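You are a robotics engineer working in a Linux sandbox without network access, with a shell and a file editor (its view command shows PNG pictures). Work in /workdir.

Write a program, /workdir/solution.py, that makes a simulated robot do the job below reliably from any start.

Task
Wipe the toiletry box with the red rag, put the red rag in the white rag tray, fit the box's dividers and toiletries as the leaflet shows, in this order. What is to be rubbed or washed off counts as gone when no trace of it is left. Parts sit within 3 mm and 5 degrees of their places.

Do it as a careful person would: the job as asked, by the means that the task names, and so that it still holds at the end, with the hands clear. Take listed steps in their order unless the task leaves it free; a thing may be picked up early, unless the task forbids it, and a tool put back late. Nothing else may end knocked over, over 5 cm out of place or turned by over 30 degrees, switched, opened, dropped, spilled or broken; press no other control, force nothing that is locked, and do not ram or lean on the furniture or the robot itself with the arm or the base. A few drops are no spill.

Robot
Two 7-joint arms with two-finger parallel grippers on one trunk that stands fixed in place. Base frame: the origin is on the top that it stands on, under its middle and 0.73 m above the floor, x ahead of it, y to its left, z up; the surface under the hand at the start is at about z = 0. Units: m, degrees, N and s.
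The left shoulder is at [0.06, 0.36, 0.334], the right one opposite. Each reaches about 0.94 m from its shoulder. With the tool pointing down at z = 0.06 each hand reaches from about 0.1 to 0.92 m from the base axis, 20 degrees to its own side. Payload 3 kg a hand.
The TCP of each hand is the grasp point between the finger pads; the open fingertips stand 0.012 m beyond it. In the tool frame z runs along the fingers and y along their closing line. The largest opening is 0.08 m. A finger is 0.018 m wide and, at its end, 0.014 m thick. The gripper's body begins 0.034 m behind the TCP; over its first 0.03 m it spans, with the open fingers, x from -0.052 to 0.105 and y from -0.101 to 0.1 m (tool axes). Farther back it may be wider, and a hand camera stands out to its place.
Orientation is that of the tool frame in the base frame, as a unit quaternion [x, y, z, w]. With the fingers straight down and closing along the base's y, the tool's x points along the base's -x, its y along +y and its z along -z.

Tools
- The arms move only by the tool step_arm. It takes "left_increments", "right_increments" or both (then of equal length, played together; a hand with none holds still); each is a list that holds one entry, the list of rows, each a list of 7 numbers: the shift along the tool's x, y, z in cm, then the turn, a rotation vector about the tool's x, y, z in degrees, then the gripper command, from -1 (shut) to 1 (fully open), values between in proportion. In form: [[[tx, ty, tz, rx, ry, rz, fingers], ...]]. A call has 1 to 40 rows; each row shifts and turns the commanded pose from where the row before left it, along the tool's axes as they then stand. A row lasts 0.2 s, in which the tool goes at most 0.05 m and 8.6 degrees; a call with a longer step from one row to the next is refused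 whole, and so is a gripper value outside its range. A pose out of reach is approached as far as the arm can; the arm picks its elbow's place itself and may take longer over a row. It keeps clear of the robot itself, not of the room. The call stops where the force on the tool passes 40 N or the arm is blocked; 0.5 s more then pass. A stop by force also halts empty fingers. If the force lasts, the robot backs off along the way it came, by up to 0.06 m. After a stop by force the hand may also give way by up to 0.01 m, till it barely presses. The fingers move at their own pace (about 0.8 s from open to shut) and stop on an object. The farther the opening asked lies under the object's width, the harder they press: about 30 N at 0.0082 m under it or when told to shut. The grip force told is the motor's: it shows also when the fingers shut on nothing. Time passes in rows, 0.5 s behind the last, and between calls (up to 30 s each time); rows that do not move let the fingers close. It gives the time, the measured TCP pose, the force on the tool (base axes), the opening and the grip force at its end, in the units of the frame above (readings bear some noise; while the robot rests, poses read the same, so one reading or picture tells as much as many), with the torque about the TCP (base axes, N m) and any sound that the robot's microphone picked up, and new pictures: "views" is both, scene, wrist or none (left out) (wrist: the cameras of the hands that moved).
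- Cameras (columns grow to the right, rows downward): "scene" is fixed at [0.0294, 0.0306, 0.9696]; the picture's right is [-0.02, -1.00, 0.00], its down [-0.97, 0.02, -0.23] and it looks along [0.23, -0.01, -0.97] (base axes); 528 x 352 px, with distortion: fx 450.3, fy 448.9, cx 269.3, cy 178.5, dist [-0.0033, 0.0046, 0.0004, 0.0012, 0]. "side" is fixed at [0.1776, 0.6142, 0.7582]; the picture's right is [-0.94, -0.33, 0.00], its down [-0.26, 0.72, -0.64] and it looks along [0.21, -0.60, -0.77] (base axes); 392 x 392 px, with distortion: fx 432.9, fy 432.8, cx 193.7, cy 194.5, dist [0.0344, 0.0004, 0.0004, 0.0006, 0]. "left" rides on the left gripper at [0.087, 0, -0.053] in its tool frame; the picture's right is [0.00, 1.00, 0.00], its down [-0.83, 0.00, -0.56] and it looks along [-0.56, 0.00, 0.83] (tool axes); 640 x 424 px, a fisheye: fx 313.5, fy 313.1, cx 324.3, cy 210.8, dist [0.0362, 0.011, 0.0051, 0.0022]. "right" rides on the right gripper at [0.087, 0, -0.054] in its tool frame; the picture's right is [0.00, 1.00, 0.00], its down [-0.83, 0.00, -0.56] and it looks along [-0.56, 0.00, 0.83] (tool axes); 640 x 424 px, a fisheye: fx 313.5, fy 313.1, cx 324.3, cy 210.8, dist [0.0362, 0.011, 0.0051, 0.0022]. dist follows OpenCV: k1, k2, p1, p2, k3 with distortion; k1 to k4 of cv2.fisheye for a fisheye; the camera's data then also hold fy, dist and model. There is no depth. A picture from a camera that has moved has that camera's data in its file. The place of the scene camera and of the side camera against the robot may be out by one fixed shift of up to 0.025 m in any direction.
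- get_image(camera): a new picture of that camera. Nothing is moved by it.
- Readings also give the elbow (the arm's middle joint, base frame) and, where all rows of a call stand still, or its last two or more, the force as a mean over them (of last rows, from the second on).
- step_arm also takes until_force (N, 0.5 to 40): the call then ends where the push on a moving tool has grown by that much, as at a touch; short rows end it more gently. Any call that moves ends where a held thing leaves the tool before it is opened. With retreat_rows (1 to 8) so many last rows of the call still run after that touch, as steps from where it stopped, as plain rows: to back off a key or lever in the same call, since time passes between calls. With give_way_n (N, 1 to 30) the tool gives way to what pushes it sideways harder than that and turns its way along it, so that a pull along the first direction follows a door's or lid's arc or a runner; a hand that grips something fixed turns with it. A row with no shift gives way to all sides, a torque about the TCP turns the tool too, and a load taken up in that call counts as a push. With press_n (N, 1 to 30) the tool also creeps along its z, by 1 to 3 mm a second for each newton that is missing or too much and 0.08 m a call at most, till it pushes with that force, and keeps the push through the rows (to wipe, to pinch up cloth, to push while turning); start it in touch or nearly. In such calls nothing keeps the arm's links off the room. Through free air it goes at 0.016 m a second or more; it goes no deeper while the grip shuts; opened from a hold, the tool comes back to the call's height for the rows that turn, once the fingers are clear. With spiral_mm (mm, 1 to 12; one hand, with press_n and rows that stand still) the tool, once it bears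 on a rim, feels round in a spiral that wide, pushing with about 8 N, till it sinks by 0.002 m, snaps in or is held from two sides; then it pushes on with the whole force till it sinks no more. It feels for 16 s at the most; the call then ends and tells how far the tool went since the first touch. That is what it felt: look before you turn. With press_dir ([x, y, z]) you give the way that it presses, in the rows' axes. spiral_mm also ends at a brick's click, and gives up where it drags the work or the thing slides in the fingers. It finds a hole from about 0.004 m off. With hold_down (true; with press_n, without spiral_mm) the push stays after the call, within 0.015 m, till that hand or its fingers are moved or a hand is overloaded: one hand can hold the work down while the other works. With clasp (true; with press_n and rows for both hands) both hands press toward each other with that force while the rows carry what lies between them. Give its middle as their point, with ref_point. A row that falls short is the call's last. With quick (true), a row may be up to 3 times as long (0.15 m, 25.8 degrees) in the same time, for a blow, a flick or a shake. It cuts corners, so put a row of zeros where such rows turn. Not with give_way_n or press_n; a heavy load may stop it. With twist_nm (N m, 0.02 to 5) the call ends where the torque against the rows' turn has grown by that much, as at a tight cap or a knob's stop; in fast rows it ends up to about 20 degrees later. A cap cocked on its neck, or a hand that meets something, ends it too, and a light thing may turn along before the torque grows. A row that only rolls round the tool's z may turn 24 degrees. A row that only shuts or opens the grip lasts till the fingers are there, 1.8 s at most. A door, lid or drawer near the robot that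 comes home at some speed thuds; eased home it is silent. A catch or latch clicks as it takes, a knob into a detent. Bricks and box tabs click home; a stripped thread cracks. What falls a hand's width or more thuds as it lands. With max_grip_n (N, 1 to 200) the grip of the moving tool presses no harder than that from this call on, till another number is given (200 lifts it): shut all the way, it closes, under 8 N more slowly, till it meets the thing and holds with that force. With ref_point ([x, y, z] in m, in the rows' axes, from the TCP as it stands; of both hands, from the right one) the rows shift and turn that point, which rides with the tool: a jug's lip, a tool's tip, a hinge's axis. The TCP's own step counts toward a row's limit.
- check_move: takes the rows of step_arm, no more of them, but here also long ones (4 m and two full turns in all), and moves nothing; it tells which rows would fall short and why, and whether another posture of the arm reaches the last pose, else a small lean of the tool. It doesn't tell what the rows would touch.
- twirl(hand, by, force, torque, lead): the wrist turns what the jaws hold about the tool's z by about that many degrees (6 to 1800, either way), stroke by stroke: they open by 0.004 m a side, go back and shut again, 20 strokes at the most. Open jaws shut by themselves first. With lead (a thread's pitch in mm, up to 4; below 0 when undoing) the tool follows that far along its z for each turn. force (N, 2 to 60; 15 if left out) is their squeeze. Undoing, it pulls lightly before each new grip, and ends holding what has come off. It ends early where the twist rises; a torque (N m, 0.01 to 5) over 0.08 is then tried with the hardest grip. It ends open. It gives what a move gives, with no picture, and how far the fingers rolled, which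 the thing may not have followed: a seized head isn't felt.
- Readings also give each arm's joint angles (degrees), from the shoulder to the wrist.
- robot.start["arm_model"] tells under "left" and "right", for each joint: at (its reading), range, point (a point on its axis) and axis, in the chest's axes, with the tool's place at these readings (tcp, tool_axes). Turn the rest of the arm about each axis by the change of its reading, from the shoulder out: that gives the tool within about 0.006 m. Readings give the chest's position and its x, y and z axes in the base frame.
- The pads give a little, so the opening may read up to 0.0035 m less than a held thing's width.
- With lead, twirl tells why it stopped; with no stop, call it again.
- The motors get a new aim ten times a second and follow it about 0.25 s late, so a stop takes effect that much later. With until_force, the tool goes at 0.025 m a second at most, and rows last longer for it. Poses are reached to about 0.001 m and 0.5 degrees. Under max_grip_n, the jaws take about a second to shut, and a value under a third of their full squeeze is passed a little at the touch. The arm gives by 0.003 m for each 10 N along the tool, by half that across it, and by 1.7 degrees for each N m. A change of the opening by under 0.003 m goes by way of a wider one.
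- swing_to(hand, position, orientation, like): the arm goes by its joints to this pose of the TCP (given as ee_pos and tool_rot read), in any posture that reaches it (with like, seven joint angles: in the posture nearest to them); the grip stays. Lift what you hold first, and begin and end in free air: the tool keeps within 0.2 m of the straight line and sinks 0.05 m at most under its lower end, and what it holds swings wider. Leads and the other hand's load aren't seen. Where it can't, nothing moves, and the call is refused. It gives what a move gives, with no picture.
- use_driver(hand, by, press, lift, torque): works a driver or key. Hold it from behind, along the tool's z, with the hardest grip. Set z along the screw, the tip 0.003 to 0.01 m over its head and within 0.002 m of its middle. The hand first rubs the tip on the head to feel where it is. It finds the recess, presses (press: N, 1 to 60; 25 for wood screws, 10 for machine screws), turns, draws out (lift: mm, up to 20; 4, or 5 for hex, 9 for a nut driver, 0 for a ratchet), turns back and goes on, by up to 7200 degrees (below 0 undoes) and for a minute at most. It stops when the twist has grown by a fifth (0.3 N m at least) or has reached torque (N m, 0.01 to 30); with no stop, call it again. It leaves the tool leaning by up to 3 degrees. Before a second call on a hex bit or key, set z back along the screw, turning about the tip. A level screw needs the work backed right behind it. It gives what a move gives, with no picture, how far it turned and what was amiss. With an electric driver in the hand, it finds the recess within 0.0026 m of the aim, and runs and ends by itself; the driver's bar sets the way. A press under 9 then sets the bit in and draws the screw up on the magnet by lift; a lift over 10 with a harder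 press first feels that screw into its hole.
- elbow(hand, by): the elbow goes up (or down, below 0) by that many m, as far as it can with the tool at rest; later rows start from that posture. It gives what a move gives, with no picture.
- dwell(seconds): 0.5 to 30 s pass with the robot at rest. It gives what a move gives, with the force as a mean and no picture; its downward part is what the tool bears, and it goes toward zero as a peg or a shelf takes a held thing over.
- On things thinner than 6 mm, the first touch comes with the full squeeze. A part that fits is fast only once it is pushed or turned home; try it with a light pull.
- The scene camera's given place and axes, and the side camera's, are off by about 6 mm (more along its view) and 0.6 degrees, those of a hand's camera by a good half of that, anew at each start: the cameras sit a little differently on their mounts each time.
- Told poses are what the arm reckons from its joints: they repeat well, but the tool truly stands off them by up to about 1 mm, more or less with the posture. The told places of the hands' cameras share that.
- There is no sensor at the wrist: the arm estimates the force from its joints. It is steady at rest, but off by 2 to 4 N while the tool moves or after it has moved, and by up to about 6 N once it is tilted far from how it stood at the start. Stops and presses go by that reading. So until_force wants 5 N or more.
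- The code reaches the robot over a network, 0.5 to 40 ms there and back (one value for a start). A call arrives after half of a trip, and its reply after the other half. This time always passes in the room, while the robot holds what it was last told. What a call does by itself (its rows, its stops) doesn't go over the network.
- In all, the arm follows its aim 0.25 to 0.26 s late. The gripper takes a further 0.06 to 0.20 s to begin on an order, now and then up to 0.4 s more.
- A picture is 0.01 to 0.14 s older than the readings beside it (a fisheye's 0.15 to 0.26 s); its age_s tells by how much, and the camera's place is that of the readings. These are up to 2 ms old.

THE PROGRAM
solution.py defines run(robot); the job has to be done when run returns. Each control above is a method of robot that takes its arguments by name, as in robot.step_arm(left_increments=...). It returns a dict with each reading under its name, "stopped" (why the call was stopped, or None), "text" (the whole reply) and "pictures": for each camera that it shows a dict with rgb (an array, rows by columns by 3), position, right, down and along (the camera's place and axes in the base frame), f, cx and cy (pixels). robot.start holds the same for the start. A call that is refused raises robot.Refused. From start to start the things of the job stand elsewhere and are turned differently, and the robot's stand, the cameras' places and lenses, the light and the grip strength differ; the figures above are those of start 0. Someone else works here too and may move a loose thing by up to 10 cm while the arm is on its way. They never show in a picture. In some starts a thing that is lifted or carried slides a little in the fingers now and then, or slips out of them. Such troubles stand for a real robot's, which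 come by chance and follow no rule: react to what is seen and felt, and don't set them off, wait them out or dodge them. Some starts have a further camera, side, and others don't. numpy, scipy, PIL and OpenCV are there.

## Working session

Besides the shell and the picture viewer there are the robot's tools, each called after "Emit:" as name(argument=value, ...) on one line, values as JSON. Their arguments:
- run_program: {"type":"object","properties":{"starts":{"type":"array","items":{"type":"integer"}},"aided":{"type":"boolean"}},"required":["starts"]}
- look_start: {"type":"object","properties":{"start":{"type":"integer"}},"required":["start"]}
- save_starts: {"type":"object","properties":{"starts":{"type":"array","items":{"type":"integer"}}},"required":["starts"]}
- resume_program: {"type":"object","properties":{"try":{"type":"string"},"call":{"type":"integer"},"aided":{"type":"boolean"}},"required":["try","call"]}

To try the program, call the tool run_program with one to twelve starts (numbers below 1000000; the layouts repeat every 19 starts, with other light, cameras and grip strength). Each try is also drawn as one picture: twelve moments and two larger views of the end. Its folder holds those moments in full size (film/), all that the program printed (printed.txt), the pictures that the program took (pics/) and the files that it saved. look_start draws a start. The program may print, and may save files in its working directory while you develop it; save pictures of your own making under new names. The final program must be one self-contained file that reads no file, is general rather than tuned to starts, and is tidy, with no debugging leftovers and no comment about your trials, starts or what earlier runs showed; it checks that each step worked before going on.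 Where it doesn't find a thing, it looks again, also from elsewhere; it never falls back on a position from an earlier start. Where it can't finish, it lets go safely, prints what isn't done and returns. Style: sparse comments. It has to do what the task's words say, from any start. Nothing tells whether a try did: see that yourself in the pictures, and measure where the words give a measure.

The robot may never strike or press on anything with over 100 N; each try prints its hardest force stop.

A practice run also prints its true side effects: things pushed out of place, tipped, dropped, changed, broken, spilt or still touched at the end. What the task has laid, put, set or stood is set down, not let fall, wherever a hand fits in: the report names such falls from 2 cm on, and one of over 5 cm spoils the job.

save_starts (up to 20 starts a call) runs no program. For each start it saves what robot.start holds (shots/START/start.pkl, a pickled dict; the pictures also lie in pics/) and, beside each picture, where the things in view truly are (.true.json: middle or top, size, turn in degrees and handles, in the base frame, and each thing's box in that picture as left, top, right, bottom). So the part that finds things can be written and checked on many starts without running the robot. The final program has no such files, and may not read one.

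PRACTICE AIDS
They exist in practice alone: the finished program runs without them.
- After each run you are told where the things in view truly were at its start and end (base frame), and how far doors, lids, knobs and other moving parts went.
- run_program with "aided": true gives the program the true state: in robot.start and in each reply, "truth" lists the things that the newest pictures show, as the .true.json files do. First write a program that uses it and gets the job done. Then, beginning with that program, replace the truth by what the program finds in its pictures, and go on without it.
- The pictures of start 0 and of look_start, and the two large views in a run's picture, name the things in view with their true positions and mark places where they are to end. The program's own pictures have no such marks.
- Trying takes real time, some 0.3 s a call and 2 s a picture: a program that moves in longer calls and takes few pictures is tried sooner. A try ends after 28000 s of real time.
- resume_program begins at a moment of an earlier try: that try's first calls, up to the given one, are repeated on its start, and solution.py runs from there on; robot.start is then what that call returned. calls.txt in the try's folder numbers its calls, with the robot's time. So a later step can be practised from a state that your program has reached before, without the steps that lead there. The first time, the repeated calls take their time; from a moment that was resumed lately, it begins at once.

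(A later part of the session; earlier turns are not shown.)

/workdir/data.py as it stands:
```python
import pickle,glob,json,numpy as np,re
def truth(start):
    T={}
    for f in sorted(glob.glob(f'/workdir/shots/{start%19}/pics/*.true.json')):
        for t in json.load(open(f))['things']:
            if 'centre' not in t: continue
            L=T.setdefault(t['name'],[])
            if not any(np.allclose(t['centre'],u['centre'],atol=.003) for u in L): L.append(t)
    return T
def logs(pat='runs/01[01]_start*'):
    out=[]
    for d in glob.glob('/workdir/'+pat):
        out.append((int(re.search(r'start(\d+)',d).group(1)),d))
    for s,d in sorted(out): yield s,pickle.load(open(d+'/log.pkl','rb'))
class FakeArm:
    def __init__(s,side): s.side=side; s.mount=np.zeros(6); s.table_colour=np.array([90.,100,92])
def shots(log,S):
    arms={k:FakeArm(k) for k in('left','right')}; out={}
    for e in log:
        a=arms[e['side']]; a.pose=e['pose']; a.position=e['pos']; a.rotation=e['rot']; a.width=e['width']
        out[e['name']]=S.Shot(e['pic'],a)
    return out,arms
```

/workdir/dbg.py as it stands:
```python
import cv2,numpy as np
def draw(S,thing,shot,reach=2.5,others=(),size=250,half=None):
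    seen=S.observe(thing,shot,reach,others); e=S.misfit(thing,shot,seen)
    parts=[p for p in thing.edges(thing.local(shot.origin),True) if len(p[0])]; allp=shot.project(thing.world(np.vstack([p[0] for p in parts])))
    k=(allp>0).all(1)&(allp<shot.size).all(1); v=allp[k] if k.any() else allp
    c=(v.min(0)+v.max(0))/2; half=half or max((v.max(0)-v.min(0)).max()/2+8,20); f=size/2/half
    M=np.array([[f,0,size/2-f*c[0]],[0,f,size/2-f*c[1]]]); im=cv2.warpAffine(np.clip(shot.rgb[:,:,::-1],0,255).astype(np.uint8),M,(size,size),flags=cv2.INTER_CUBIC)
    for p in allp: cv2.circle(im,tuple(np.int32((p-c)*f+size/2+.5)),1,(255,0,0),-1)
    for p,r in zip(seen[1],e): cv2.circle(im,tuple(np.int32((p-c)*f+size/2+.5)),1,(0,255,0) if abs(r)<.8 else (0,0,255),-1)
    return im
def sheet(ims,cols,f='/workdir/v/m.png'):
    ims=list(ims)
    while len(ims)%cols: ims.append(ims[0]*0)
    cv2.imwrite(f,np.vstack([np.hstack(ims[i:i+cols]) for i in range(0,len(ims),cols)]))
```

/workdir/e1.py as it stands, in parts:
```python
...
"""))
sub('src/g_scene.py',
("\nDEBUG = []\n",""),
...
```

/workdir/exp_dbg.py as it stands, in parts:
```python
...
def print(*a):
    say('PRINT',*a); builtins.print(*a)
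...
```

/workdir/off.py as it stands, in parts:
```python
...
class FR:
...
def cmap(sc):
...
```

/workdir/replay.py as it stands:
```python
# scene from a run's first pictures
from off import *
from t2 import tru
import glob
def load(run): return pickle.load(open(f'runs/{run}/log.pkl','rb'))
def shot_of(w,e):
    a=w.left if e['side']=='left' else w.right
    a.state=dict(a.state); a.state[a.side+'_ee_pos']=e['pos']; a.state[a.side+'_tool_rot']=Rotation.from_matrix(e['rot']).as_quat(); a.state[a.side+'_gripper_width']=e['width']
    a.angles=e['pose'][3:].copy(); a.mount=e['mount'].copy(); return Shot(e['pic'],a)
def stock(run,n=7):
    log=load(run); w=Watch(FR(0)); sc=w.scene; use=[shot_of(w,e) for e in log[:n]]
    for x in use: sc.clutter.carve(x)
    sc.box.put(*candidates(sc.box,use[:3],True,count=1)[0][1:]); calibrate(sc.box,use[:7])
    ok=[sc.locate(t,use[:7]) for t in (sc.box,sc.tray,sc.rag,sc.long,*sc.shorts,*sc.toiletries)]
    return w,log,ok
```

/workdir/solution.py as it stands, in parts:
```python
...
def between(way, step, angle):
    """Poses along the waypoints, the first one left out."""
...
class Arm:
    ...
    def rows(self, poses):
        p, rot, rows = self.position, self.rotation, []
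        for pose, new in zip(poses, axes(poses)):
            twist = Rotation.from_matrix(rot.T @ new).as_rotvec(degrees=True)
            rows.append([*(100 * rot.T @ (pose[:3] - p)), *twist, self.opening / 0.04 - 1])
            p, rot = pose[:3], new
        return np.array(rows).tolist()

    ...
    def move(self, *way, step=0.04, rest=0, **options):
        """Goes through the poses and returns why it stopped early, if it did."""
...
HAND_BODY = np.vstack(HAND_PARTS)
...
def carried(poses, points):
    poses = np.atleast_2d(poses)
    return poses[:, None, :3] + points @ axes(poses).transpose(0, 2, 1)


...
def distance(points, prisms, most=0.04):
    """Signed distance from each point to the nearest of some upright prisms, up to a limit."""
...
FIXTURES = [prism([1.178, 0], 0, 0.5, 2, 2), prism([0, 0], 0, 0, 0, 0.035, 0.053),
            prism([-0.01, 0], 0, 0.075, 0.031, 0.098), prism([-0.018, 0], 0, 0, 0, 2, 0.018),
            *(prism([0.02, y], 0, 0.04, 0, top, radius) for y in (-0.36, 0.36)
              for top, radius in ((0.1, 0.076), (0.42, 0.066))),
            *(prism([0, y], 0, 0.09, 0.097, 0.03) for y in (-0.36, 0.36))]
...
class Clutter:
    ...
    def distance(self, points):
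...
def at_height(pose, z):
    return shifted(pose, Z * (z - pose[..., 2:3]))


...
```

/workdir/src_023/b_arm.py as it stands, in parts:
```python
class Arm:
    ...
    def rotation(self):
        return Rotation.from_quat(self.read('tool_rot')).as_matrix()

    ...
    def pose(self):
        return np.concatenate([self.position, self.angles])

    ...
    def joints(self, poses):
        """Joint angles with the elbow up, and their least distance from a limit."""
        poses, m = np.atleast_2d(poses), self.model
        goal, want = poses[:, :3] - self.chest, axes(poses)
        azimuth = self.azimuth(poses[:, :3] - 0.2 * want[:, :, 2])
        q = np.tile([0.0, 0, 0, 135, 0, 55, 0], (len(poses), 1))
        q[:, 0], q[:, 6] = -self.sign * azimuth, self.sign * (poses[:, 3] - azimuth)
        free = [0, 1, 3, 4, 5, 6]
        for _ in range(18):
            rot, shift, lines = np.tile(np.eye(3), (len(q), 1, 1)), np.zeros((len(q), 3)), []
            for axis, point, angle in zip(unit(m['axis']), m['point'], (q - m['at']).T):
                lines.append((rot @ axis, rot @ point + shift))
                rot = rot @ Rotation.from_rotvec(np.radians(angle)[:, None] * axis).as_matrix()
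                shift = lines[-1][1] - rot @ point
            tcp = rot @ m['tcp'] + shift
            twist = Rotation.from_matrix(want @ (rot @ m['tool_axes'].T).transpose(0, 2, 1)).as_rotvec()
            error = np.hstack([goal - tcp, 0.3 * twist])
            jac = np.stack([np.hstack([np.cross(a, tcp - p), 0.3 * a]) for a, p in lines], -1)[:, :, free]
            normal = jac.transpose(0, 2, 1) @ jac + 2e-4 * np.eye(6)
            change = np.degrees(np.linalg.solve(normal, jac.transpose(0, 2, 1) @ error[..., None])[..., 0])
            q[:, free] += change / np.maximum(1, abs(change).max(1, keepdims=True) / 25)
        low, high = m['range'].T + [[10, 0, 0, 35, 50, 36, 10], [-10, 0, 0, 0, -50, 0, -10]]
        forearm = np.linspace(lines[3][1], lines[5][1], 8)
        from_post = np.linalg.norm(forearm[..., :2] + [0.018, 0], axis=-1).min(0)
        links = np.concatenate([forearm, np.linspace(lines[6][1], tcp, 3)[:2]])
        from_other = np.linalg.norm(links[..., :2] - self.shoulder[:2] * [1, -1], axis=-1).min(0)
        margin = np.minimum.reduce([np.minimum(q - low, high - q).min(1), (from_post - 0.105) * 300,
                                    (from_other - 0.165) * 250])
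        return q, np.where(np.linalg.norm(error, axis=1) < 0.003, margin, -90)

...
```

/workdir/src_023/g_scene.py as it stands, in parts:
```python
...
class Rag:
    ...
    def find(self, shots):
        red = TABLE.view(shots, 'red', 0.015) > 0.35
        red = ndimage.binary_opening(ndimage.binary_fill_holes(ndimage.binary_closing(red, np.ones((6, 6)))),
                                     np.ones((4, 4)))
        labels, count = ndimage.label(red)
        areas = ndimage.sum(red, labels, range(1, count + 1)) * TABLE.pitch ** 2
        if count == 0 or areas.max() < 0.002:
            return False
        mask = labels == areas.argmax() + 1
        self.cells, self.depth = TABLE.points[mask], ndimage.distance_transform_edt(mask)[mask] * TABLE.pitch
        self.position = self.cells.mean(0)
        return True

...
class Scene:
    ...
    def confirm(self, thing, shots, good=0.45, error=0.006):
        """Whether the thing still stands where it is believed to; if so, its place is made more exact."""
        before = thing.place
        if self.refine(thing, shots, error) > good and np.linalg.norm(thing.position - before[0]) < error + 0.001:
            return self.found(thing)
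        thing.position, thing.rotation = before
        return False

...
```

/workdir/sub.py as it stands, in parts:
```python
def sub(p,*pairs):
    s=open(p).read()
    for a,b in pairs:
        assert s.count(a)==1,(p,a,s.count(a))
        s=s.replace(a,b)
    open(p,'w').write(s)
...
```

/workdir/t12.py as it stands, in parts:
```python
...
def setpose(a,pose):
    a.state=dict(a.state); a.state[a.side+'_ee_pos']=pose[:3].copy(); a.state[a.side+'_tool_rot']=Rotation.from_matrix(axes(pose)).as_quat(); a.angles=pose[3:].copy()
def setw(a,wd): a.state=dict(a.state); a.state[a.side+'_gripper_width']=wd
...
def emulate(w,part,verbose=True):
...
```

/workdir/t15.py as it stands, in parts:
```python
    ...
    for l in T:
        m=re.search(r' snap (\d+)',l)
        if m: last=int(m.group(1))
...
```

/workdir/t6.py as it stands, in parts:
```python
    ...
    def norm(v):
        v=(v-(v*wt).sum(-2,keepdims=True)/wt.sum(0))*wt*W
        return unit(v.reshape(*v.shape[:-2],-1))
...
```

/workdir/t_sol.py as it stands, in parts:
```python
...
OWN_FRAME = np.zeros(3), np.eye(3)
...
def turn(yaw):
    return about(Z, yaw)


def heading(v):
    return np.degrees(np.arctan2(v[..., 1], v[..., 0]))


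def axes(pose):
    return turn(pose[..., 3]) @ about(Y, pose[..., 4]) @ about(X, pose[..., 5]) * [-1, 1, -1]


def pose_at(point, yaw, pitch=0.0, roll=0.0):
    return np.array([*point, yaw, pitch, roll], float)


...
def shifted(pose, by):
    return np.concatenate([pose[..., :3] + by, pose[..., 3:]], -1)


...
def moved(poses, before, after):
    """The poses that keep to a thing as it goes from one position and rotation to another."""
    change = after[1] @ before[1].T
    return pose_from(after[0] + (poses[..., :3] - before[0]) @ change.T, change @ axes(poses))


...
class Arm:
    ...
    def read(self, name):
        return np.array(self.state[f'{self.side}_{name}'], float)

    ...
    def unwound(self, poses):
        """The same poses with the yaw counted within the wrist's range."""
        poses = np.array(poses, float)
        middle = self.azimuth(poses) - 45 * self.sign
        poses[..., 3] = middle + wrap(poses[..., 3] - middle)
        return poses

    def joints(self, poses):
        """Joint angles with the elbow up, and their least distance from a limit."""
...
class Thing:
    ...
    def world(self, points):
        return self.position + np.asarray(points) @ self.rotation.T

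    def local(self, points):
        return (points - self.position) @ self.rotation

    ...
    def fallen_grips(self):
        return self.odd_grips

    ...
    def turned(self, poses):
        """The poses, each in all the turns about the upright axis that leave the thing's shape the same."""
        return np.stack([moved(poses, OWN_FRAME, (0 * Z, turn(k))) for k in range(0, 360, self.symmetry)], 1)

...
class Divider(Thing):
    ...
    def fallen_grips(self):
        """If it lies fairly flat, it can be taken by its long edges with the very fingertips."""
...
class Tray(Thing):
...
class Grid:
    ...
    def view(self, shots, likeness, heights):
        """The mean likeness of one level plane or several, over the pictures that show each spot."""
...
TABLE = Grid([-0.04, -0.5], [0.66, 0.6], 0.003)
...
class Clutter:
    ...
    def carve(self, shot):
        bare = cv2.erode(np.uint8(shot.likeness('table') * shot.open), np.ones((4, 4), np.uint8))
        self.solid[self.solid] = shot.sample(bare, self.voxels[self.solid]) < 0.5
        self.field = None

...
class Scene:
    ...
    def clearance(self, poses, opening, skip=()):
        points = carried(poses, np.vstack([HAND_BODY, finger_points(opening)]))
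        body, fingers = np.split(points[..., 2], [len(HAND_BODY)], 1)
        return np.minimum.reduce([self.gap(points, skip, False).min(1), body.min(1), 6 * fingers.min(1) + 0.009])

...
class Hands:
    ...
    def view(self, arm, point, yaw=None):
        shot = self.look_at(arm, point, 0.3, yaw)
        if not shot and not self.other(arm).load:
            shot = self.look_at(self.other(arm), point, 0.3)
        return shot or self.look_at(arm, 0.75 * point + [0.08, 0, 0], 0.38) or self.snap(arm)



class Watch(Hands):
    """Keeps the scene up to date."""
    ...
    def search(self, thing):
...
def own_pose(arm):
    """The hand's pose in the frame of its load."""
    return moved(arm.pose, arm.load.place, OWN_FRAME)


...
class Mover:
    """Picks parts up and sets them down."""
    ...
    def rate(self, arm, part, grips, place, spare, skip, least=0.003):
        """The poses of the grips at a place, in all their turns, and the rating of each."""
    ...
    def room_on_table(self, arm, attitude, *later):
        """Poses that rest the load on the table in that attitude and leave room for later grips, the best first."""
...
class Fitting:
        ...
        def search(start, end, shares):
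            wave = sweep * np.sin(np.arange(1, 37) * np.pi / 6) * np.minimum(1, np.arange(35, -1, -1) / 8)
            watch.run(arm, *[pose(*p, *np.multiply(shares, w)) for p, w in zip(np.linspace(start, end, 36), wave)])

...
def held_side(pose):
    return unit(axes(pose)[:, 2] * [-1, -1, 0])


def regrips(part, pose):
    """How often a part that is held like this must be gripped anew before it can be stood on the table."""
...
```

View /workdir/v/m.png

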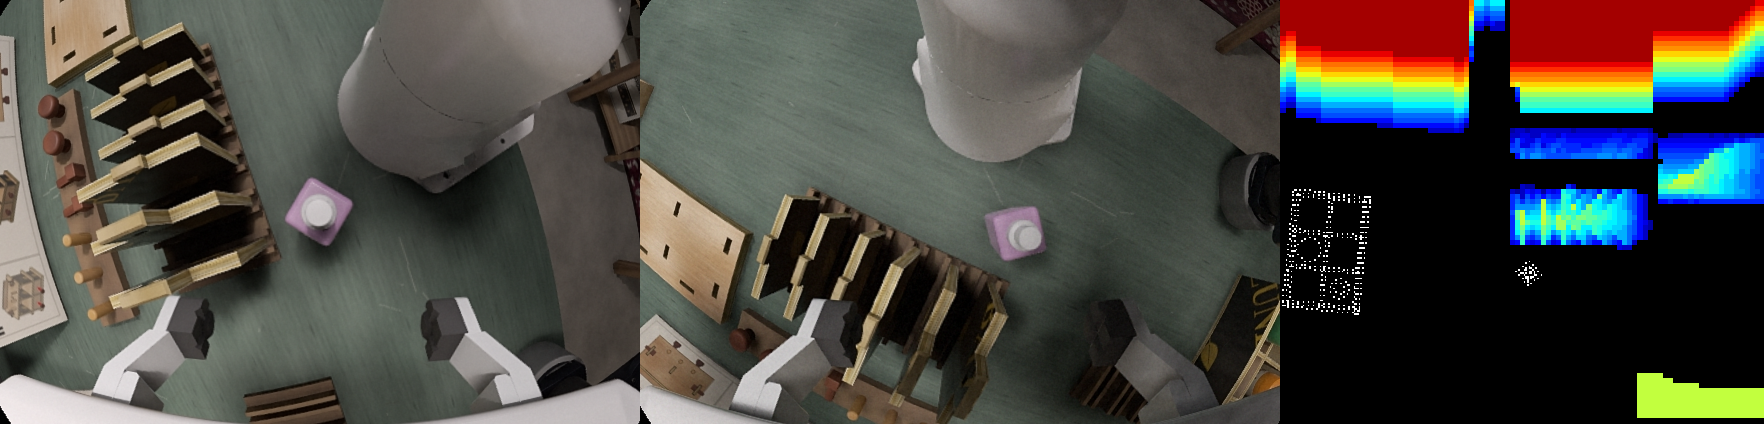

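```bash
cd /workdir; cat > t20.py <<'E'
from replay import *
sc=pickle.load(open('v/s44.pkl','rb')); w=Watch(FR(0)); w.scene=sc; m=Mover(w); p=sc.toiletries[2]
for arm in w.arms:
    G=p.grips; poses=arm.unwound(moved(p.turned(np.array([g.pose for g in G])),OWN_FRAME,p.place)); rows=[]
    for g,ps in zip(G,poses):
        mg=np.minimum(arm.joints(ps)[1],arm.joints(shifted(ps,Z*.09))[1]); c=sc.clearance(ps,g.width+.018,[p])
        rows+=[(min(a/2,1e3*b-3),a,1e3*b,q,g.width) for a,b,q in zip(mg,c,ps)]
    for r in sorted(rows,key=lambda r:-r[0])[:9]: print(arm.side,'margin %.0f gap %.1f'%r[1:3],(r[3][2]*1e3).round(),r[3][3:].round(),r[4],arm.joints(r[3])[0][0].round())
print(w.left.model['range'])
E
python3 t20.py; grep -n "would fall short" runs/023_start44/trace.txt | cut -c1-330 | sed -n '1p;5p'
```

```text
left margin 0 gap 2.6 119.0 [ 9. 32. -0.] 0.021 [73. 39.  0. 96. 38. 58. 57.]
left margin -2 gap 2.5 119.0 [-21.  32.  -0.] 0.021 [73. 47.  0. 79. 25. 76. 41.]
left margin -2 gap 2.9 119.0 [-156.  -20.    0.] 0.021 [  76.   35.    0.  103.   30.   43. -102.]
left margin -3 gap 2.3 119.0 [-6. 20. -0.] 0.021 [75. 39.  0. 94. 22. 57. 55.]
left margin -3 gap 13.5 119.0 [-21.  20.   0.] 0.021 [76. 41.  0. 89. 18. 63. 44.]
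left margin -4 gap 8.0 119.0 [-156.  -10.    0.] 0.021 [ 78.  34.   0. 103.  15.  42. -89.]
left margin -4 gap 1.4 119.0 [-126.  -10.    0.] 0.021 [ 79.  33.   0. 107.  13.  34. -58.]
left margin -1 gap 0.8 119.0 [-6. 32. -0.] 0.021 [72. 43.  0. 88. 32. 67. 49.]
left margin -5 gap 2.1 119.0 [-21.  10.   0.] 0.021 [78. 37.  0. 96. 10. 53. 50.]
right margin 6 gap 15.0 119.0 [99. 72.  0.] 0.021 [ 69.   7.   0. 165. -29.  78.  -4.]
right margin 6 gap 7.4 87.0 [101.  72.   0.] 0.035 [ 69.  15.   0. 164. -31.  73.  -1.]
right margin 1 gap 7.0 119.0 [99. 58.  0.] 0.021 [ 65.  -6.   0. 173. -30.  69.  -8.]
right margin -1 gap 3.4 87.0 [101.  58.   0.] 0.035 [ 65.   3.   0. 172. -34.  62.  -4.]
right margin 10 gap -0.6 119.0 [84. 72.  0.] 0.021 [ 61.   9.   0. 162. -22.  80.  -4.]
right margin -7 gap 2.6 119.0 [ 9. 32. -0.] 0.021 [ 22. -26.   0. 181.   8.  57.   7.]
right margin -9 gap 0.8 119.0 [-6. 32. -0.] 0.021 [ 17. -28.   0. 183.  15.  56.  12.]
right margin 4 gap -1.7 119.0 [84. 58.  0.] 0.021 [ 58.  -4.   0. 170. -23.  71.  -7.]
right margin -7 gap -1.8 119.0 [99. 44. -0.] 0.021 [ 60. -22.   0. 181. -30.  61. -15.]
[[-164.  164.]
 [ -99.   99.]
 [-164.  164.]
 [   6.  174.]
 [-164.  164.]
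 [ -33.  179.]
 [-209.  119.]]
248:   check right [ 0.2  -0.25  0.21 69.41 34.    0.  ] [ 0.18 -0.29  0.12 98.85 58.    0.  ] right hand would fall short: row 7 (row 7: the arm would meet the robot's body; short by 0.049 m and 0.0 degrees; no clear posture reaches the last pose from here)
252:   check right [ 0.2  -0.25  0.21 69.41 34.    0.  ] [ 0.18 -0.29  0.12 98.85 72.    0.  ] right hand would fall short: row 7 (row 7: the arm would meet the robot's body; short by 0.045 m and 0.0 degrees; no clear posture reaches the last pose from here)
```

```bash
cd /workdir; cat > t20.py <<'E'
from replay import *
sc=pickle.load(open('v/s44.pkl','rb')); w=Watch(FR(0)); w.scene=sc; m=Mover(w); p=sc.toiletries[2]
arm=w.left
for yaw,pitch in [(y,q) for y in (84,99,114) for q in (32,44,58,72)]+[(y,q) for y in (-96,-81,-66) for q in (-20,-32,-44,-58,-72)]:
    q=arm.unwound(pose_at(p.world(Z*.1195),yaw,pitch)); j,mg=arm.joints(q)
    print(yaw,pitch,j[0].round(),mg.round(),(sc.clearance(q[None],.039,[p])*1e3).round(1))
E
python3 t20.py
```

```text
84 32 [  85.   32.    0.  114.   69.    6. -258.] [-59.] [-2.5]
84 44 [  83.   33.    0.  109.  119.   10. -308.] [-109.] [-2.6]
84 58 [  79.   31.    0.  113.  145.   26. -337.] [-138.] [-1.6]
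84 72 [  76.   32.    0.  120.  153.   45. -347.] [-148.] [-0.5]
99 32 [  76.   32.    0.  121.  -24.   -6. -161.] [-9.] [-9.7]
99 44 [  78.   36.    0.  125.   -4.  -25. -178.] [-28.] [-2.]
99 58 [  78.   43.    0.  125.   -3.  -45. -179.] [-48.] [6.8]
99 72 [  79.   51.    0.  120.   -3.  -63. -180.] [-66.] [14.7]
114 32 [  74.   32.    0.  114.  -68.    4. -105.] [-5.] [-28.2]
114 44 [  75.   33.    0.  108. -124.    8.  -49.] [-10.] [-24.2]
114 58 [  80.   31.    0.  113. -151.   24.  -20.] [-37.] [-18.4]
114 72 [  82.   31.    0.  120. -158.   45.  -11.] [-44.] [-12.3]
-96 -20 [ 80.  31.   0. 115.  21.  15. -35.] [-4.] [-3.4]
-96 -32 [ 85.  32.   0. 114.  69.   6. -78.] [-2.] [-2.5]
-96 -44 [  83.   33.    0.  109.  119.   10. -128.] [-5.] [-2.6]
-96 -58 [  79.   31.    0.  113.  145.   26. -157.] [-31.] [-1.6]
-96 -72 [  76.   32.    0.  120.  153.   45. -167.] [-39.] [-0.5]
-81 -20 [ 80.  31.   0. 117.   2.  12.  -4.] [-4.] [-17.1]
-81 -32 [ 76.  32.   0. 121. -24.  -6.  19.] [-9.] [-9.7]
-81 -44 [ 78.  36.   0. 125.  -4. -25.   2.] [-28.] [-2.]
-81 -58 [ 78.  43.   0. 125.  -3. -45.   1.] [-48.] [6.8]
-81 -72 [ 79.  51.   0. 120.  -3. -63.   0.] [-66.] [14.7]
-66 -20 [ 79.  31.   0. 116. -17.  14.  29.] [-6.] [-30.5]
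-66 -32 [ 74.  32.   0. 114. -68.   4.  75.] [-5.] [-28.2]
-66 -44 [  75.   33.    0.  108. -124.    8.  131.] [-22.] [-24.2]
-66 -58 [  80.   31.    0.  113. -151.   24.  160.] [-51.] [-18.4]
-66 -72 [  82.   31.    0.  120. -158.   45.  169.] [-60.] [-12.3]
```

```bash
cd /workdir; cat > exp_e.py <<'E'

import pickle
def run(robot):
    w=Watch(robot); out=[]; rnd=np.random.default_rng(1)
    for arm in w.arms: arm.move(at_height(arm.pose,0.38))
    def test(arm,tag,poses):
        for q in poses:
            way=between([arm.pose,at_height(q,0.3),q],0.12,30.0)
            try: t=robot.check_move(**{f'{arm.side}_increments':[arm.rows(way)]})['text']
            except robot.Refused as e: t='REFUSED'
            out.append((tag,arm.side,q,t))
    L,R=w.arms
    fixed=L.unwound([pose_at([.181,-.29,.1195],y,p) for y,p in ((9,32),(-21,32),(-156,-20),(-6,20),(-21,20),(-156,-10),(-6,32),(-21,10),(-6,10),(-171,-20),(-171,-10),(-186,-20),(-6,0))])
    def rand(arm,n,lo,hi):
        P=arm.unwound([pose_at([rnd.uniform(.08,.3),-arm.sign*rnd.uniform(.15,.42),rnd.uniform(.02,.13)],rnd.uniform(0,360),rnd.choice([0,10,-10,20,-20,32,44,58])) for _ in range(n)])
        m=arm.joints(P)[1]; P=P[(m>lo)&(m<hi)]
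        g=distance(carried(P,HAND_BODY),FIXTURES).min(1); return P[g>0.004]
    C=rand(L,900,-9,5)[:70]
    for tag,park in (('park',w.PARK['right']),('far',pose_at([0.1,-0.76,0.36],-75,15))):
        R.move(park); L.move(pose_at([0.33,-0.05,0.3],-55,0))
        test(L,tag,fixed); test(L,tag,C)
    L.move(w.PARK['left']); R.move(w.PARK['right']); R.move(pose_at([0.3,-0.2,0.3],40,0))
    P=R.unwound([pose_at([rnd.uniform(.08,.3),-rnd.uniform(.15,.42),rnd.uniform(.02,.13)],rnd.uniform(0,360),rnd.choice([0,10,-10,20,-20,32,44,58,72])) for _ in range(2500)])
    P=P[(R.joints(P)[1]>0)&(np.linalg.norm(P[:,:2]-R.shoulder[:2],axis=1)<.22)]; P=P[distance(carried(P,HAND_BODY),FIXTURES).min(1)>0.004][:90]
    test(R,'own',R.unwound([pose_at([.181,-.29,.1195],99,p) for p in (58,72)])); test(R,'own',P)
    pickle.dump(out,open('checks.pkl','wb')); print(len(out))
E
cat src/*.py exp_e.py > solution.py
```

```text
(no output)
```

Emit:
run_program(starts=[44], aided=true)

```text
start 44: the program ran to its end; ended at 30 s after 267 calls; force stops 0; side effects: none; picture: runs/024_start44/film.png
truly, at the start (base frame, m): red rag middle [0.306, 0.364, 0.014], its own corners [[0.223, 0.403, 0.001], [0.245, 0.369, 0.001], [0.368, 0.279, 0.001], [0.385, 0.438, 0.001]], 47% lying open; toiletry box middle [0.224, 0.108, 0.04], turned 174.0 degrees; white rag tray top [0.468, 0.399, 0.004], turned -109.0 degrees; short divider middle [0.288, -0.021, 0.03], turned -4.0 degrees; short divider middle [0.285, -0.061, 0.03], turned -4.0 degrees; long divider middle [0.282, -0.101, 0.03], turned -4.0 degrees; toner bottle middle [0.181, -0.29, 0.069], turned 129.0 degrees; lotion bottle middle [0.41, 0.125, 0.055], turned 65.0 degrees; balm pot middle [0.233, -0.183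, 0.034], turned 54.0 degrees; toiletry leaflet middle [0.57, 0.036, 0.133], turned -95.0 degrees; white rag tray middle [0.468, 0.399, 0.013], turned -109.0 degrees; ring peg middle [0.435, -0.27, 0.028], turned -90.0 degrees; ring peg middle [0.435, -0.31, 0.028], turned -90.0 degrees; ring peg middle [0.435, -0.35, 0.028], turned -90.0 degrees; divider holder middle [0.285, -0.061, 0.01], turned -4.0 degrees; tall side middle [0.29, -0.28, 0.081], turned 0.0 degrees
truly, at the end (base frame, m): red rag middle [0.306, 0.364, 0.014], its own corners [[0.223, 0.403, 0.001], [0.245, 0.369, 0.001], [0.368, 0.279, 0.001], [0.385, 0.438, 0.001]], 47% lying open; toiletry box middle [0.224, 0.108, 0.04], turned 174.0 degrees; white rag tray top [0.468, 0.399, 0.004], turned -109.0 degrees; short divider middle [0.288, -0.021, 0.03], turned -4.0 degrees; short divider middle [0.285, -0.061, 0.03], turned -4.0 degrees; long divider middle [0.282, -0.101, 0.03], turned -4.0 degrees; toner bottle middle [0.181, -0.29, 0.069], turned 129.0 degrees; lotion bottle middle [0.41, 0.125, 0.055], turned 65.0 degrees; balm pot middle [0.233, -0.183, 0.034], turned 54.0 degrees; tall side middle [0.29, -0.28, 0.081], turned 0.0 degrees; tall side middle [0.29, -0.32, 0.081], turned 0.0 degrees; upper divider middle [0.29, -0.36, 0.068], turned 0.0 degrees; ring peg middle [0.435, -0.27, 0.028], turned -90.0 degrees; low wall middle [0.29, -0.4, 0.049], turned 0.0 degrees; ring peg middle [0.435, -0.31, 0.028], turned -90.0 degrees; divider holder middle [0.285, -0.061, 0.01], turned -4.0 degrees
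258
```

```bash
cd /workdir; cat > t21.py <<'E'
from off import *
import re,collections
w=Watch(FR(44%19)); D=pickle.load(open('runs/024_start44/checks.pkl','rb'))
def res(t):
    m=re.search(r'\(row \d+: ([^;]*); short by ([\d.]+)',t)
    return 'ok' if 'fall short' not in t else (m.group(1)[-14:]+' '+m.group(2) if m else t[:60])
def feat(arm,q):
    j,mg=arm.joints(q); w3=q[:3]-0.21*axes(q)[:,2]
    return j[0],mg[0],w3
for tag in ('park','far'):
    rows=[d for d in D if d[0]==tag]
    print(tag,[(d[2][3:5].round().tolist(),round(feat(w.left,d[2])[1]),res(d[3])) for d in rows[:13]])
    c=collections.defaultdict(list)
    for d in rows[13:]: c[int(feat(w.left,d[2])[1]//2*2)].append(res(d[3])=='ok')
    print('   ',{k:'%d/%d'%(sum(v),len(v)) for k,v in sorted(c.items())})
rows=[d for d in D if d[0]=='own']; print(sum(res(d[3])=='ok' for d in rows),len(rows))
for d in sorted(rows,key=lambda d:np.linalg.norm(feat(w.right,d[2])[2][:2]))[:22]:
    j,mg,w3=feat(w.right,d[2]); print((d[2][:3]*1e3).round(),d[2][3:5].round(),j.round(),round(mg),(w3*1e3).round(),res(d[3]))
print([(round(feat(w.right,d[2])[0][3]),res(d[3])) for d in rows if res(d[3])!='ok'])
E
python3 t21.py
```

```text
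park [([9.0, 32.0], 0, ' the other arm 0.085'), ([-21.0, 32.0], -2, ' the other arm 0.083'), ([-156.0, -20.0], -2, 'ok'), ([-6.0, 20.0], -3, ' the other arm 0.038'), ([-21.0, 20.0], -3, ' the other arm 0.027'), ([-156.0, -10.0], -4, 'ok'), ([-6.0, 32.0], -1, ' the other arm 0.082'), ([-21.0, 10.0], -5, ' the other arm 0.035'), ([-6.0, 10.0], -5, ' the other arm 0.05'), ([-171.0, -20.0], -2, 'ok'), ([-171.0, -10.0], -4, 'ok'), ([-186.0, -20.0], -3, 'ok'), ([-6.0, 0.0], -6, ' the other arm 0.057')]
    {-8: '1/4', -6: '2/10', -4: '2/9', -2: '3/8', 0: '2/14', 2: '6/14', 4: '3/11'}
far [([9.0, 32.0], 0, ' the other arm 0.055'), ([-21.0, 32.0], -2, ' the other arm 0.036'), ([-156.0, -20.0], -2, ' the other arm 0.035'), ([-6.0, 20.0], -3, ' the other arm 0.059'), ([-21.0, 20.0], -3, ' the other arm 0.044'), ([-156.0, -10.0], -4, ' the other arm 0.047'), ([-6.0, 32.0], -1, ' the other arm 0.046'), ([-21.0, 10.0], -5, ' the other arm 0.049'), ([-6.0, 10.0], -5, ' the other arm 0.063'), ([-171.0, -20.0], -2, ' the other arm 0.033'), ([-171.0, -10.0], -4, ' the other arm 0.046'), ([-186.0, -20.0], -3, ' the other arm 0.03'), ([-6.0, 0.0], -6, ' the other arm 0.065')]
    {-8: '1/4', -6: '0/10', -4: '1/9', -2: '1/8', 0: '1/14', 2: '1/14', 4: '2/11'}
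60 92
[  90. -183.   86.] [85. 58.] [ 82.  11.   0. 156.  -2.  71.  -1.] 8 [105.  -5. 198.] ok
[  95. -190.   53.] [97. 32.] [ 82.   1.   0. 174. -13.  38.  -2.] 0 [ 82. -80. 231.] ok
[ 150. -258.   68.] [110.  58.] [ 79.   9.   0. 169. -30.  60.  -1.] 5 [ 90. -90. 179.] e robot's body 0.099
[ 162. -250.  112.] [111.  58.] [ 79.  -2.   0. 170. -29.  69.  -7.] 4 [ 98. -83. 223.] e robot's body 0.054
[  93. -265.  100.] [83. 72.] [ 79.  13.   0. 162.  -5.  77.  -0.] 12 [117. -67. 165.] e robot's body 0.065
[ 147. -184.   89.] [93. 58.] [ 77.  11.   0. 155. -15.  71.  -4.] 17 [137.  -6. 201.] ok
[  85. -209.   84.] [69. 58.] [ 75.   9.   0. 161.   5.  68.   1.] 13 [149. -42. 195.] ok
[ 104. -207.   32.] [71. 44.] [ 73.  13.   0. 166.   2.  45.   0.] 8 [152. -69. 183.] ok
[ 184. -203.   59.] [97. 44.] [ 66.   7.   0. 165. -28.  51.  -5.] 9 [165. -59. 210.] ok
[ 181. -290.  120.] [99. 72.] [ 69.   7.   0. 165. -29.  78.  -4.] 9 [150. -93. 184.] e robot's body 0.045
[ 213. -257.  121.] [110.  58.] [ 67.  -4.   0. 169. -38.  69. -11.] 5 [152. -89. 232.] ok
[ 187. -239.   30.] [102.  44.] [ 61.  12.   0. 168. -41.  44.   0.] 6 [157. -96. 182.] ok
[ 158. -186.  109.] [81. 58.] [ 70.   9.   0. 154. -10.  75.  -4.] 20 [185. -10. 220.] ok
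[ 125. -178.   20.] [155.  10.] [  57.   12.    0.  170. -110.   11.   12.] 4 [  92. -162.  227.] e robot's body 0.086
[ 181. -290.  120.] [99. 58.] [ 66.  -7.   0. 173. -30.  69.  -8.] 1 [ 153. -114.  231.] e robot's body 0.048
[ 153. -309.  126.] [84. 72.] [ 64.   5.   0. 167. -19.  80.  -3.] 7 [ 174. -110.  191.] e robot's body 0.008
[ 233. -252.   28.] [112.  44.] [ 52.  13.   0. 167. -61.  44.   1.] 7 [ 178. -117.  179.] ok
[  93. -154.   56.] [189.  72.] [126.  22.   0. 164. -65.  69.   7.] 10 [-104. -185.  121.] e robot's body 0.01
[ 177. -212.   90.] [77. 58.] [ 63.  11.   0. 156. -13.  71.  -3.] 18 [216. -39. 202.] ok
[ 144. -192.   32.] [61. 44.] [ 63.  14.   0. 161.   1.  48.   0.] 13 [214. -64. 183.] ok
[ 237. -238.   21.] [121.  32.] [ 44.  11.   0. 169. -78.  32.   1.] 5 [ 180. -143.  199.] e robot's body 0.088
[ 101. -171.   94.] [45. 72.] [ 62.  21.   0. 148.  16.  83.   3.] 26 [242. -30. 159.] ok
[(173, "e robot's body 0.048"), (165, "e robot's body 0.045"), (166, "e robot's body 0.009"), (172, "e robot's body 0.058"), (166, "e robot's body 0.043"), (162, "e robot's body 0.065"), (169, "e robot's body 0.065"), (173, ' the shoulder) 0.092'), (167, "e robot's body 0.045"), (170, "e robot's body 0.086"), (173, ' the shoulder) 0.044'), (162, "e robot's body 0.05"), (171, "e robot's body 0.077"), (171, "e robot's body 0.03"), (168, "e robot's body 0.09"), (164, "e robot's body 0.015"), (165, "e robot's body 0.08"), (171, "e robot's body 0.029"), (171, "e robot's body 0.019"), (167, "e robot's body 0.008"), (170, "e robot's body 0.054"), (173, "e robot's body 0.089"), (174, "e robot's body 0.066"), (170, "e robot's body 0.086"), (169, "e robot's body 0.099"), (171, "e robot's body 0.071"), (169, "e robot's body 0.088"), (165, "e robot's body 0.054"), (171, "e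 robot's body 0.094"), (171, ' the shoulder) 0.092'), (164, "e robot's body 0.01"), (163, "e robot's body 0.038")]
```

```bash
cd /workdir; python3 - <<'E'
from sub import *
sub('src/b_arm.py',("""        margin = np.minimum.reduce([np.minimum(q - low, high - q).min(1), (from_post - 0.105) * 300,
                                    (from_other - 0.165) * 250])
""","""        margin = np.minimum.reduce([np.minimum(q - low, high - q).min(1), (from_post - 0.105) * 300,
                                    np.interp(from_other, [0, 0.135, 0.17, 0.25], [-30, 0, 1, 20])])
"""))
E
cat > t22.py <<'E'
from t12 import *
w,log,ok=stock('023_start36'); sc=w.scene
for e in log[7:]: sc.clutter.carve(shot_of(w,e))
for t in (sc.box,*sc.parts): t.position,t.rotation=log[36]['belief'][t.name]
for p in sc.parts[:3]: sc.fitted[p]=None
sc.rag.cells=sc.rag.cells-sc.rag.position+sc.tray.position
pickle.dump(sc,open('v/s36.pkl','wb'))
part=sc.toiletries[0]; print(part.position,part.rotation[:,2]); m=Mover(w)
for arm in w.arms:
    G=part.fallen_grips(); poses,r=m.rate(arm,part,G,part.place,.018,(),.001)
    print(arm.side,[(round(g.pose[2]*1e3),round(g.pose[4]),regrips(part,g.pose),round(x.max())) for g,x in zip(G,r) if x.max()>-500])
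print(sorted({(round(g.pose[2]*1e3),round(g.pose[4]),regrips(part,g.pose)) for g in part.odd_grips}))
emulate(w,part)
for pitch in (-40,-48,-55,48):
  for h in (0.05,0.0605):
    up=X if pitch>0 else X
    A=np.array([Z,np.cross(up,Z),up]); q=moved(pose_at(Z*h,heading(-up)+180*(pitch>0),pitch),OWN_FRAME,(np.array([.4,-.15,.023]),A)); print(pitch,h,q.round(2),sc.clearance(q[None],.066,[part]))
E
python3 t22.py
```

```text
[ 0.48  -0.16   0.024] [ 0.825  0.565 -0.011]
left []
right []
[(14, -132, inf), (14, -110, 1), (14, -90, 1), (14, 90, 1), (14, 110, 1), (14, 132, 1), (23, -132, inf), (23, -110, 1), (23, -90, 1), (23, 90, 1), (23, 110, 1), (23, 132, 1), (33, -110, 1), (33, -90, 1), (33, 90, 1), (33, 110, 1), (42, -110, 1), (42, -90, 1), (42, -65, 1), (42, -25, 0), (42, -10, 0), (42, 10, 0), (42, 25, 0), (42, 65, 1), (42, 90, 1), (42, 110, 1), (51, -110, 1), (51, -90, 1), (51, -65, 1), (51, -48, 1), (51, -40, 0), (51, -25, 0), (51, -10, 0), (51, 10, 0), (51, 25, 0), (51, 40, 0), (51, 48, 0), (51, 65, 1), (51, 90, 1), (51, 110, 1), (60, -110, 1), (60, -90, 1), (60, -65, 1), (60, -48, 0), (60, -40, 0), (60, -25, 0), (60, -10, 0), (60, 10, 0), (60, 25, 0), (60, 40, 0), (60, 48, 0), (60, 65, 1), (60, 90, 1), (60, 110, 1)]
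  NO PLAN 0.5s
-40 0.05 [ 0.45 -0.15  0.02  0.   50.    0.  ] [-0.044]
-40 0.0605 [ 0.46 -0.15  0.02  0.   50.    0.  ] [-0.054]
-48 0.05 [ 0.45 -0.15  0.02  0.   42.    0.  ] [-0.031]
-48 0.0605 [ 0.46 -0.15  0.02  0.   42.    0.  ] [-0.037]
-55 0.05 [ 0.45 -0.15  0.02  0.   35.    0.  ] [-0.016]
-55 0.0605 [ 0.46 -0.15  0.02  0.   35.    0.  ] [-0.023]
48 0.05 [   0.45   -0.15    0.02 -180.    -42.     -0.  ] [-0.031]
48 0.0605 [   0.46   -0.15    0.02 -180.    -42.     -0.  ] [-0.037]
```

```bash
cd /workdir; cat > t22.py <<'E'
from t12 import *
sc=pickle.load(open('v/s36.pkl','rb')); w=Watch(FR(17)); w.scene=sc
part=sc.toiletries[0]; m=Mover(w); a=w.left
setpose(a,pose_at([.4911,-.1513,.0224],35,1,-5)); a.load=part; setw(a,.043)
held=own_pose(a); up=held_side(held); print(held,up,regrips(part,held))
print(sc.clearance(a.pose[None],.064,[part]),a.joints(a.pose)[1])
A=np.array([Z,np.cross(up,Z),up]); lean=pose_at(Z*part.holds[0][1],heading(-up),-48)
ps=m.room_on_table(a,A,lean); print(len(ps),ps[:3])
ps=m.room_on_table(a,A); print(len(ps),ps[:3])
print(moved(np.array([held,lean]),OWN_FRAME,(Z*.023,A)))
from off import cmap
cv2.imwrite('v/m.png',cv2.resize(cmap(sc),None,fx=2,fy=2,interpolation=cv2.INTER_NEAREST))
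E
python3 t22.py
```

```text
[  0.     -0.001   0.014 -59.011 -89.319 -61.372] [ 0.506  0.863 -0.   ] 1
[-0.004] [20.]
0 []
10 [[   0.446   -0.181    0.022 -179.402    0.326    0.003]
 [   0.392   -0.168    0.022 -239.402    0.326    0.003]
 [   0.427   -0.164    0.022 -164.402    0.326    0.003]]
[[ 0.014  0.001  0.022  0.598  0.326  0.003]
 [ 0.06   0.     0.023  0.    42.     0.   ]]
```

```bash
cd /workdir; cat >> t22.py <<'E'
for xy in ((.4,-.17),(.36,-.17),(.3,-.17),(.25,-.2)):
  for yaw in (0,90,180,270):
    q=a.unwound(moved(np.array([held,lean]),OWN_FRAME,(np.array([*xy,.023]),turn(yaw)@A)))
    print(xy,yaw,a.joints(q)[1].round(),(sc.clearance(q,.066,[part])*1e3).round(),end=' | ')
  print()
E
python3 t22.py | tail -4
```

```text
(0.4, -0.17) 0 [20. 18.] [ -5. -33.] | (0.4, -0.17) 90 [ -14. -127.] [ -5. -12.] | (0.4, -0.17) 180 [20. 20.] [-11. -13.] | (0.4, -0.17) 270 [ 20. -90.] [  8. -16.] | 
(0.36, -0.17) 0 [20. 20.] [ -9. -10.] | (0.36, -0.17) 90 [ -11. -132.] [ -4. -15.] | (0.36, -0.17) 180 [20. 20.] [ -4. -19.] | (0.36, -0.17) 270 [ 20. -90.] [  8. -23.] | 
(0.3, -0.17) 0 [20. 20.] [-13. -10.] | (0.3, -0.17) 90 [  -6. -139.] [ -2. -14.] | (0.3, -0.17) 180 [20. 12.] [-12. -19.] | (0.3, -0.17) 270 [20.  7.] [-11. -33.] | 
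(0.25, -0.2) 0 [20. 20.] [-22.  -9.] | (0.25, -0.2) 90 [   0. -142.] [-23. -16.] | (0.25, -0.2) 180 [17.  1.] [-28. -11.] | (0.25, -0.2) 270 [ 18. -14.] [-13. -45.] | 
```

View /workdir/v/m.png

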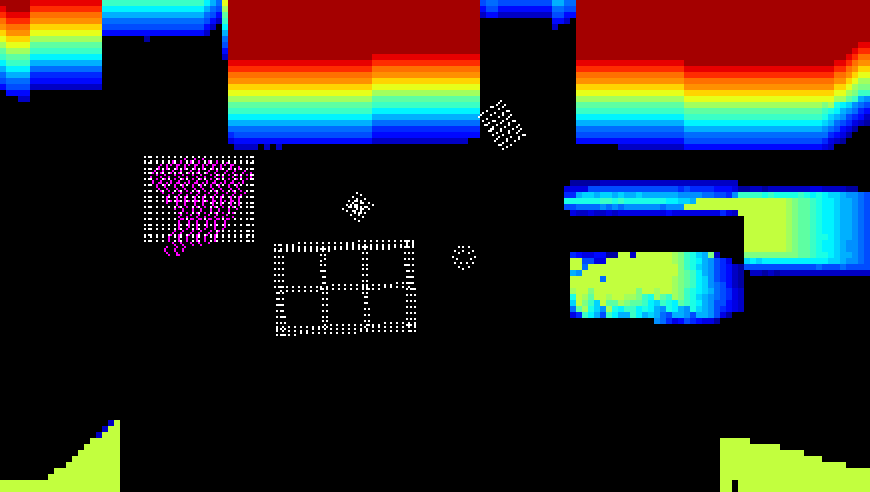

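```bash
cd /workdir; cat > t23.py <<'E'
from replay import *
from dbg import sheet
log=load('023_start47'); ims=[]
for i in (12,15,18,21):
    im=log[i]['pic']['rgb'][...,::-1]; ims.append(np.ascontiguousarray(im[40:380,120:530]))
    print([ (t['centre'],t.get('corners')) for t in log[i]['truth'] if t['name']=='red rag'])
sheet(ims,4)
E
python3 t23.py; sed -n 63,84p runs/023_start47/trace.txt | cut -c1-160
```

```text
[([0.433, 0.357, 0.022], [[0.412, 0.305, 0.008], [0.453, 0.266, 0.025], [0.491, 0.394, 0.013], [0.387, 0.408, 0.005]])]
[([0.429, 0.367, 0.021], [[0.39, 0.286, 0.005], [0.429, 0.295, 0.005], [0.479, 0.42, 0.007], [0.393, 0.422, 0.008]])]
[([0.427, 0.371, 0.021], [[0.378, 0.442, 0.006], [0.391, 0.32, 0.019], [0.475, 0.314, 0.005], [0.419, 0.449, 0.011]])]
[([0.437, 0.358, 0.022], [[0.384, 0.31, 0.011], [0.463, 0.31, 0.006], [0.483, 0.423, 0.005], [0.461, 0.432, 0.006]])]
t184 snap 11 look_at<view left [455.5 364.5 218.5] [ 0.2 22.   0. ] w79.9 
     confirm rag tray   -> True -
     locate rag tray   -> True 
t201   play right 3 {'until_force': 10} [435.5 364.4  29.7] F [-0.7 -0.8  0. ] w2.3 
t212 snap 12 look_at<view right [392.8 364.6 208.3] [179.8  34.    0. ] w79.9 
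     confirm rag tray   -> True -
     locate rag tray   -> True 
     locate rag  -> True 
     is_stowed  -> False 
PRINT Trying again: the rag is not wholly in its tray
t222 snap 13 look_at<view left [454.3 353.3 217.7] [-0. 22.  0.] w79.9 
     locate rag   -> True 
t226   play left 2 {'until_force': 6} [429.8 352.1  19.9] F [-0.8  0.   3.1] w64.1 stopped in row 2 (left hand): the force on the tool changed by as much as was
t230   play left 7 {'press_n': 4} [429.4 352.   19.7] F [0.2 0.  3.4] w4.7 
t241 snap 14 look_at<view right [458.2 330.  206.9] [-55.  34.   0.] w79.9 
     confirm rag tray   -> True -
     locate rag tray   -> True 
t256   play left 3 {'until_force': 10} [435.4 365.5  30.3] F [2.7 0.3 0.3] w4.3 
t273 snap 15 look_at<view left [439.6 365.9 233.2] [-180.   10.    0.] w79.9 
     confirm rag tray   -> True -
     locate rag tray   -> True 
     locate rag  -> True 
```

View /workdir/v/m.png

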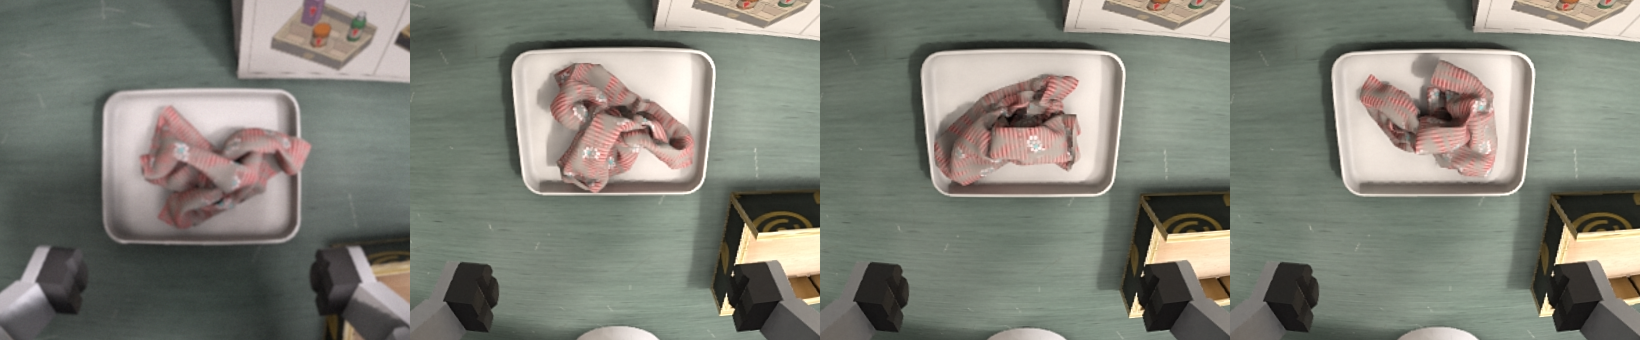

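```bash
cd /workdir; python3 - <<'E'
from sub import *
sub('src/g_scene.py',("red = TABLE.view(shots, 'red', 0.015) > 0.35","red = TABLE.view(shots, 'red', 0.024) > 0.35"))
E
cat > t23.py <<'E'
from replay import *
import re
for d in sorted(glob.glob('runs/023_*')):
    log=load(d[5:]); w=Watch(FR(0)); sc=w.scene; T=open(d+'/trace.txt').read().split('\n'); out=[]
    for k,l in enumerate(T):
        if 'is_stowed' in l:
            i=int([re.search(r'snap (\d+)',x).group(1) for x in T[:k] if ' snap ' in x][-1])
            for e in log[:2]: shot_of(w,e)
            s=shot_of(w,log[i]); sc.tray.position,sc.tray.rotation=log[i]['belief']['rag tray']; sc.confirm(sc.tray,[s]); sc.rag.find([s])
            out.append('%s %.3f'%(l.split()[-1],(abs(sc.tray.local(sc.rag.cells)[:, :2]) < [Tray.L, Tray.W]).all(1).mean()))
    s=[shot_of(w,e) for e in log[:8]]; sc.rag.find(s[-1:]); t=[t['centre'] for t in log[7]['truth'] if t['name']=='red rag']
    print(d[9:],out,((sc.rag.position-t[0])*1e3)[:2].round() if t else '')
E
python3 t23.py
```

```text
start36 ['True 1.000'] [19. -2.]
start37 ['True 1.000'] [19. -4.]
start38 ['True 1.000'] [18. -4.]
start39 ['True 1.000'] [19. -2.]
start41 ['True 1.000'] [17. -3.]
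start44 ['True 1.000'] [ 31. -85.]
start45 ['True 1.000'] [18. -4.]
start47 ['False 0.981', 'False 1.000', 'False 1.000', 'True 1.000'] [19. -2.]
start50 ['True 1.000'] [18. -4.]
start51 ['True 1.000'] [20. -3.]
start52 ['True 1.000'] [19. -3.]
start53 ['True 1.000'] [18. -5.]
```

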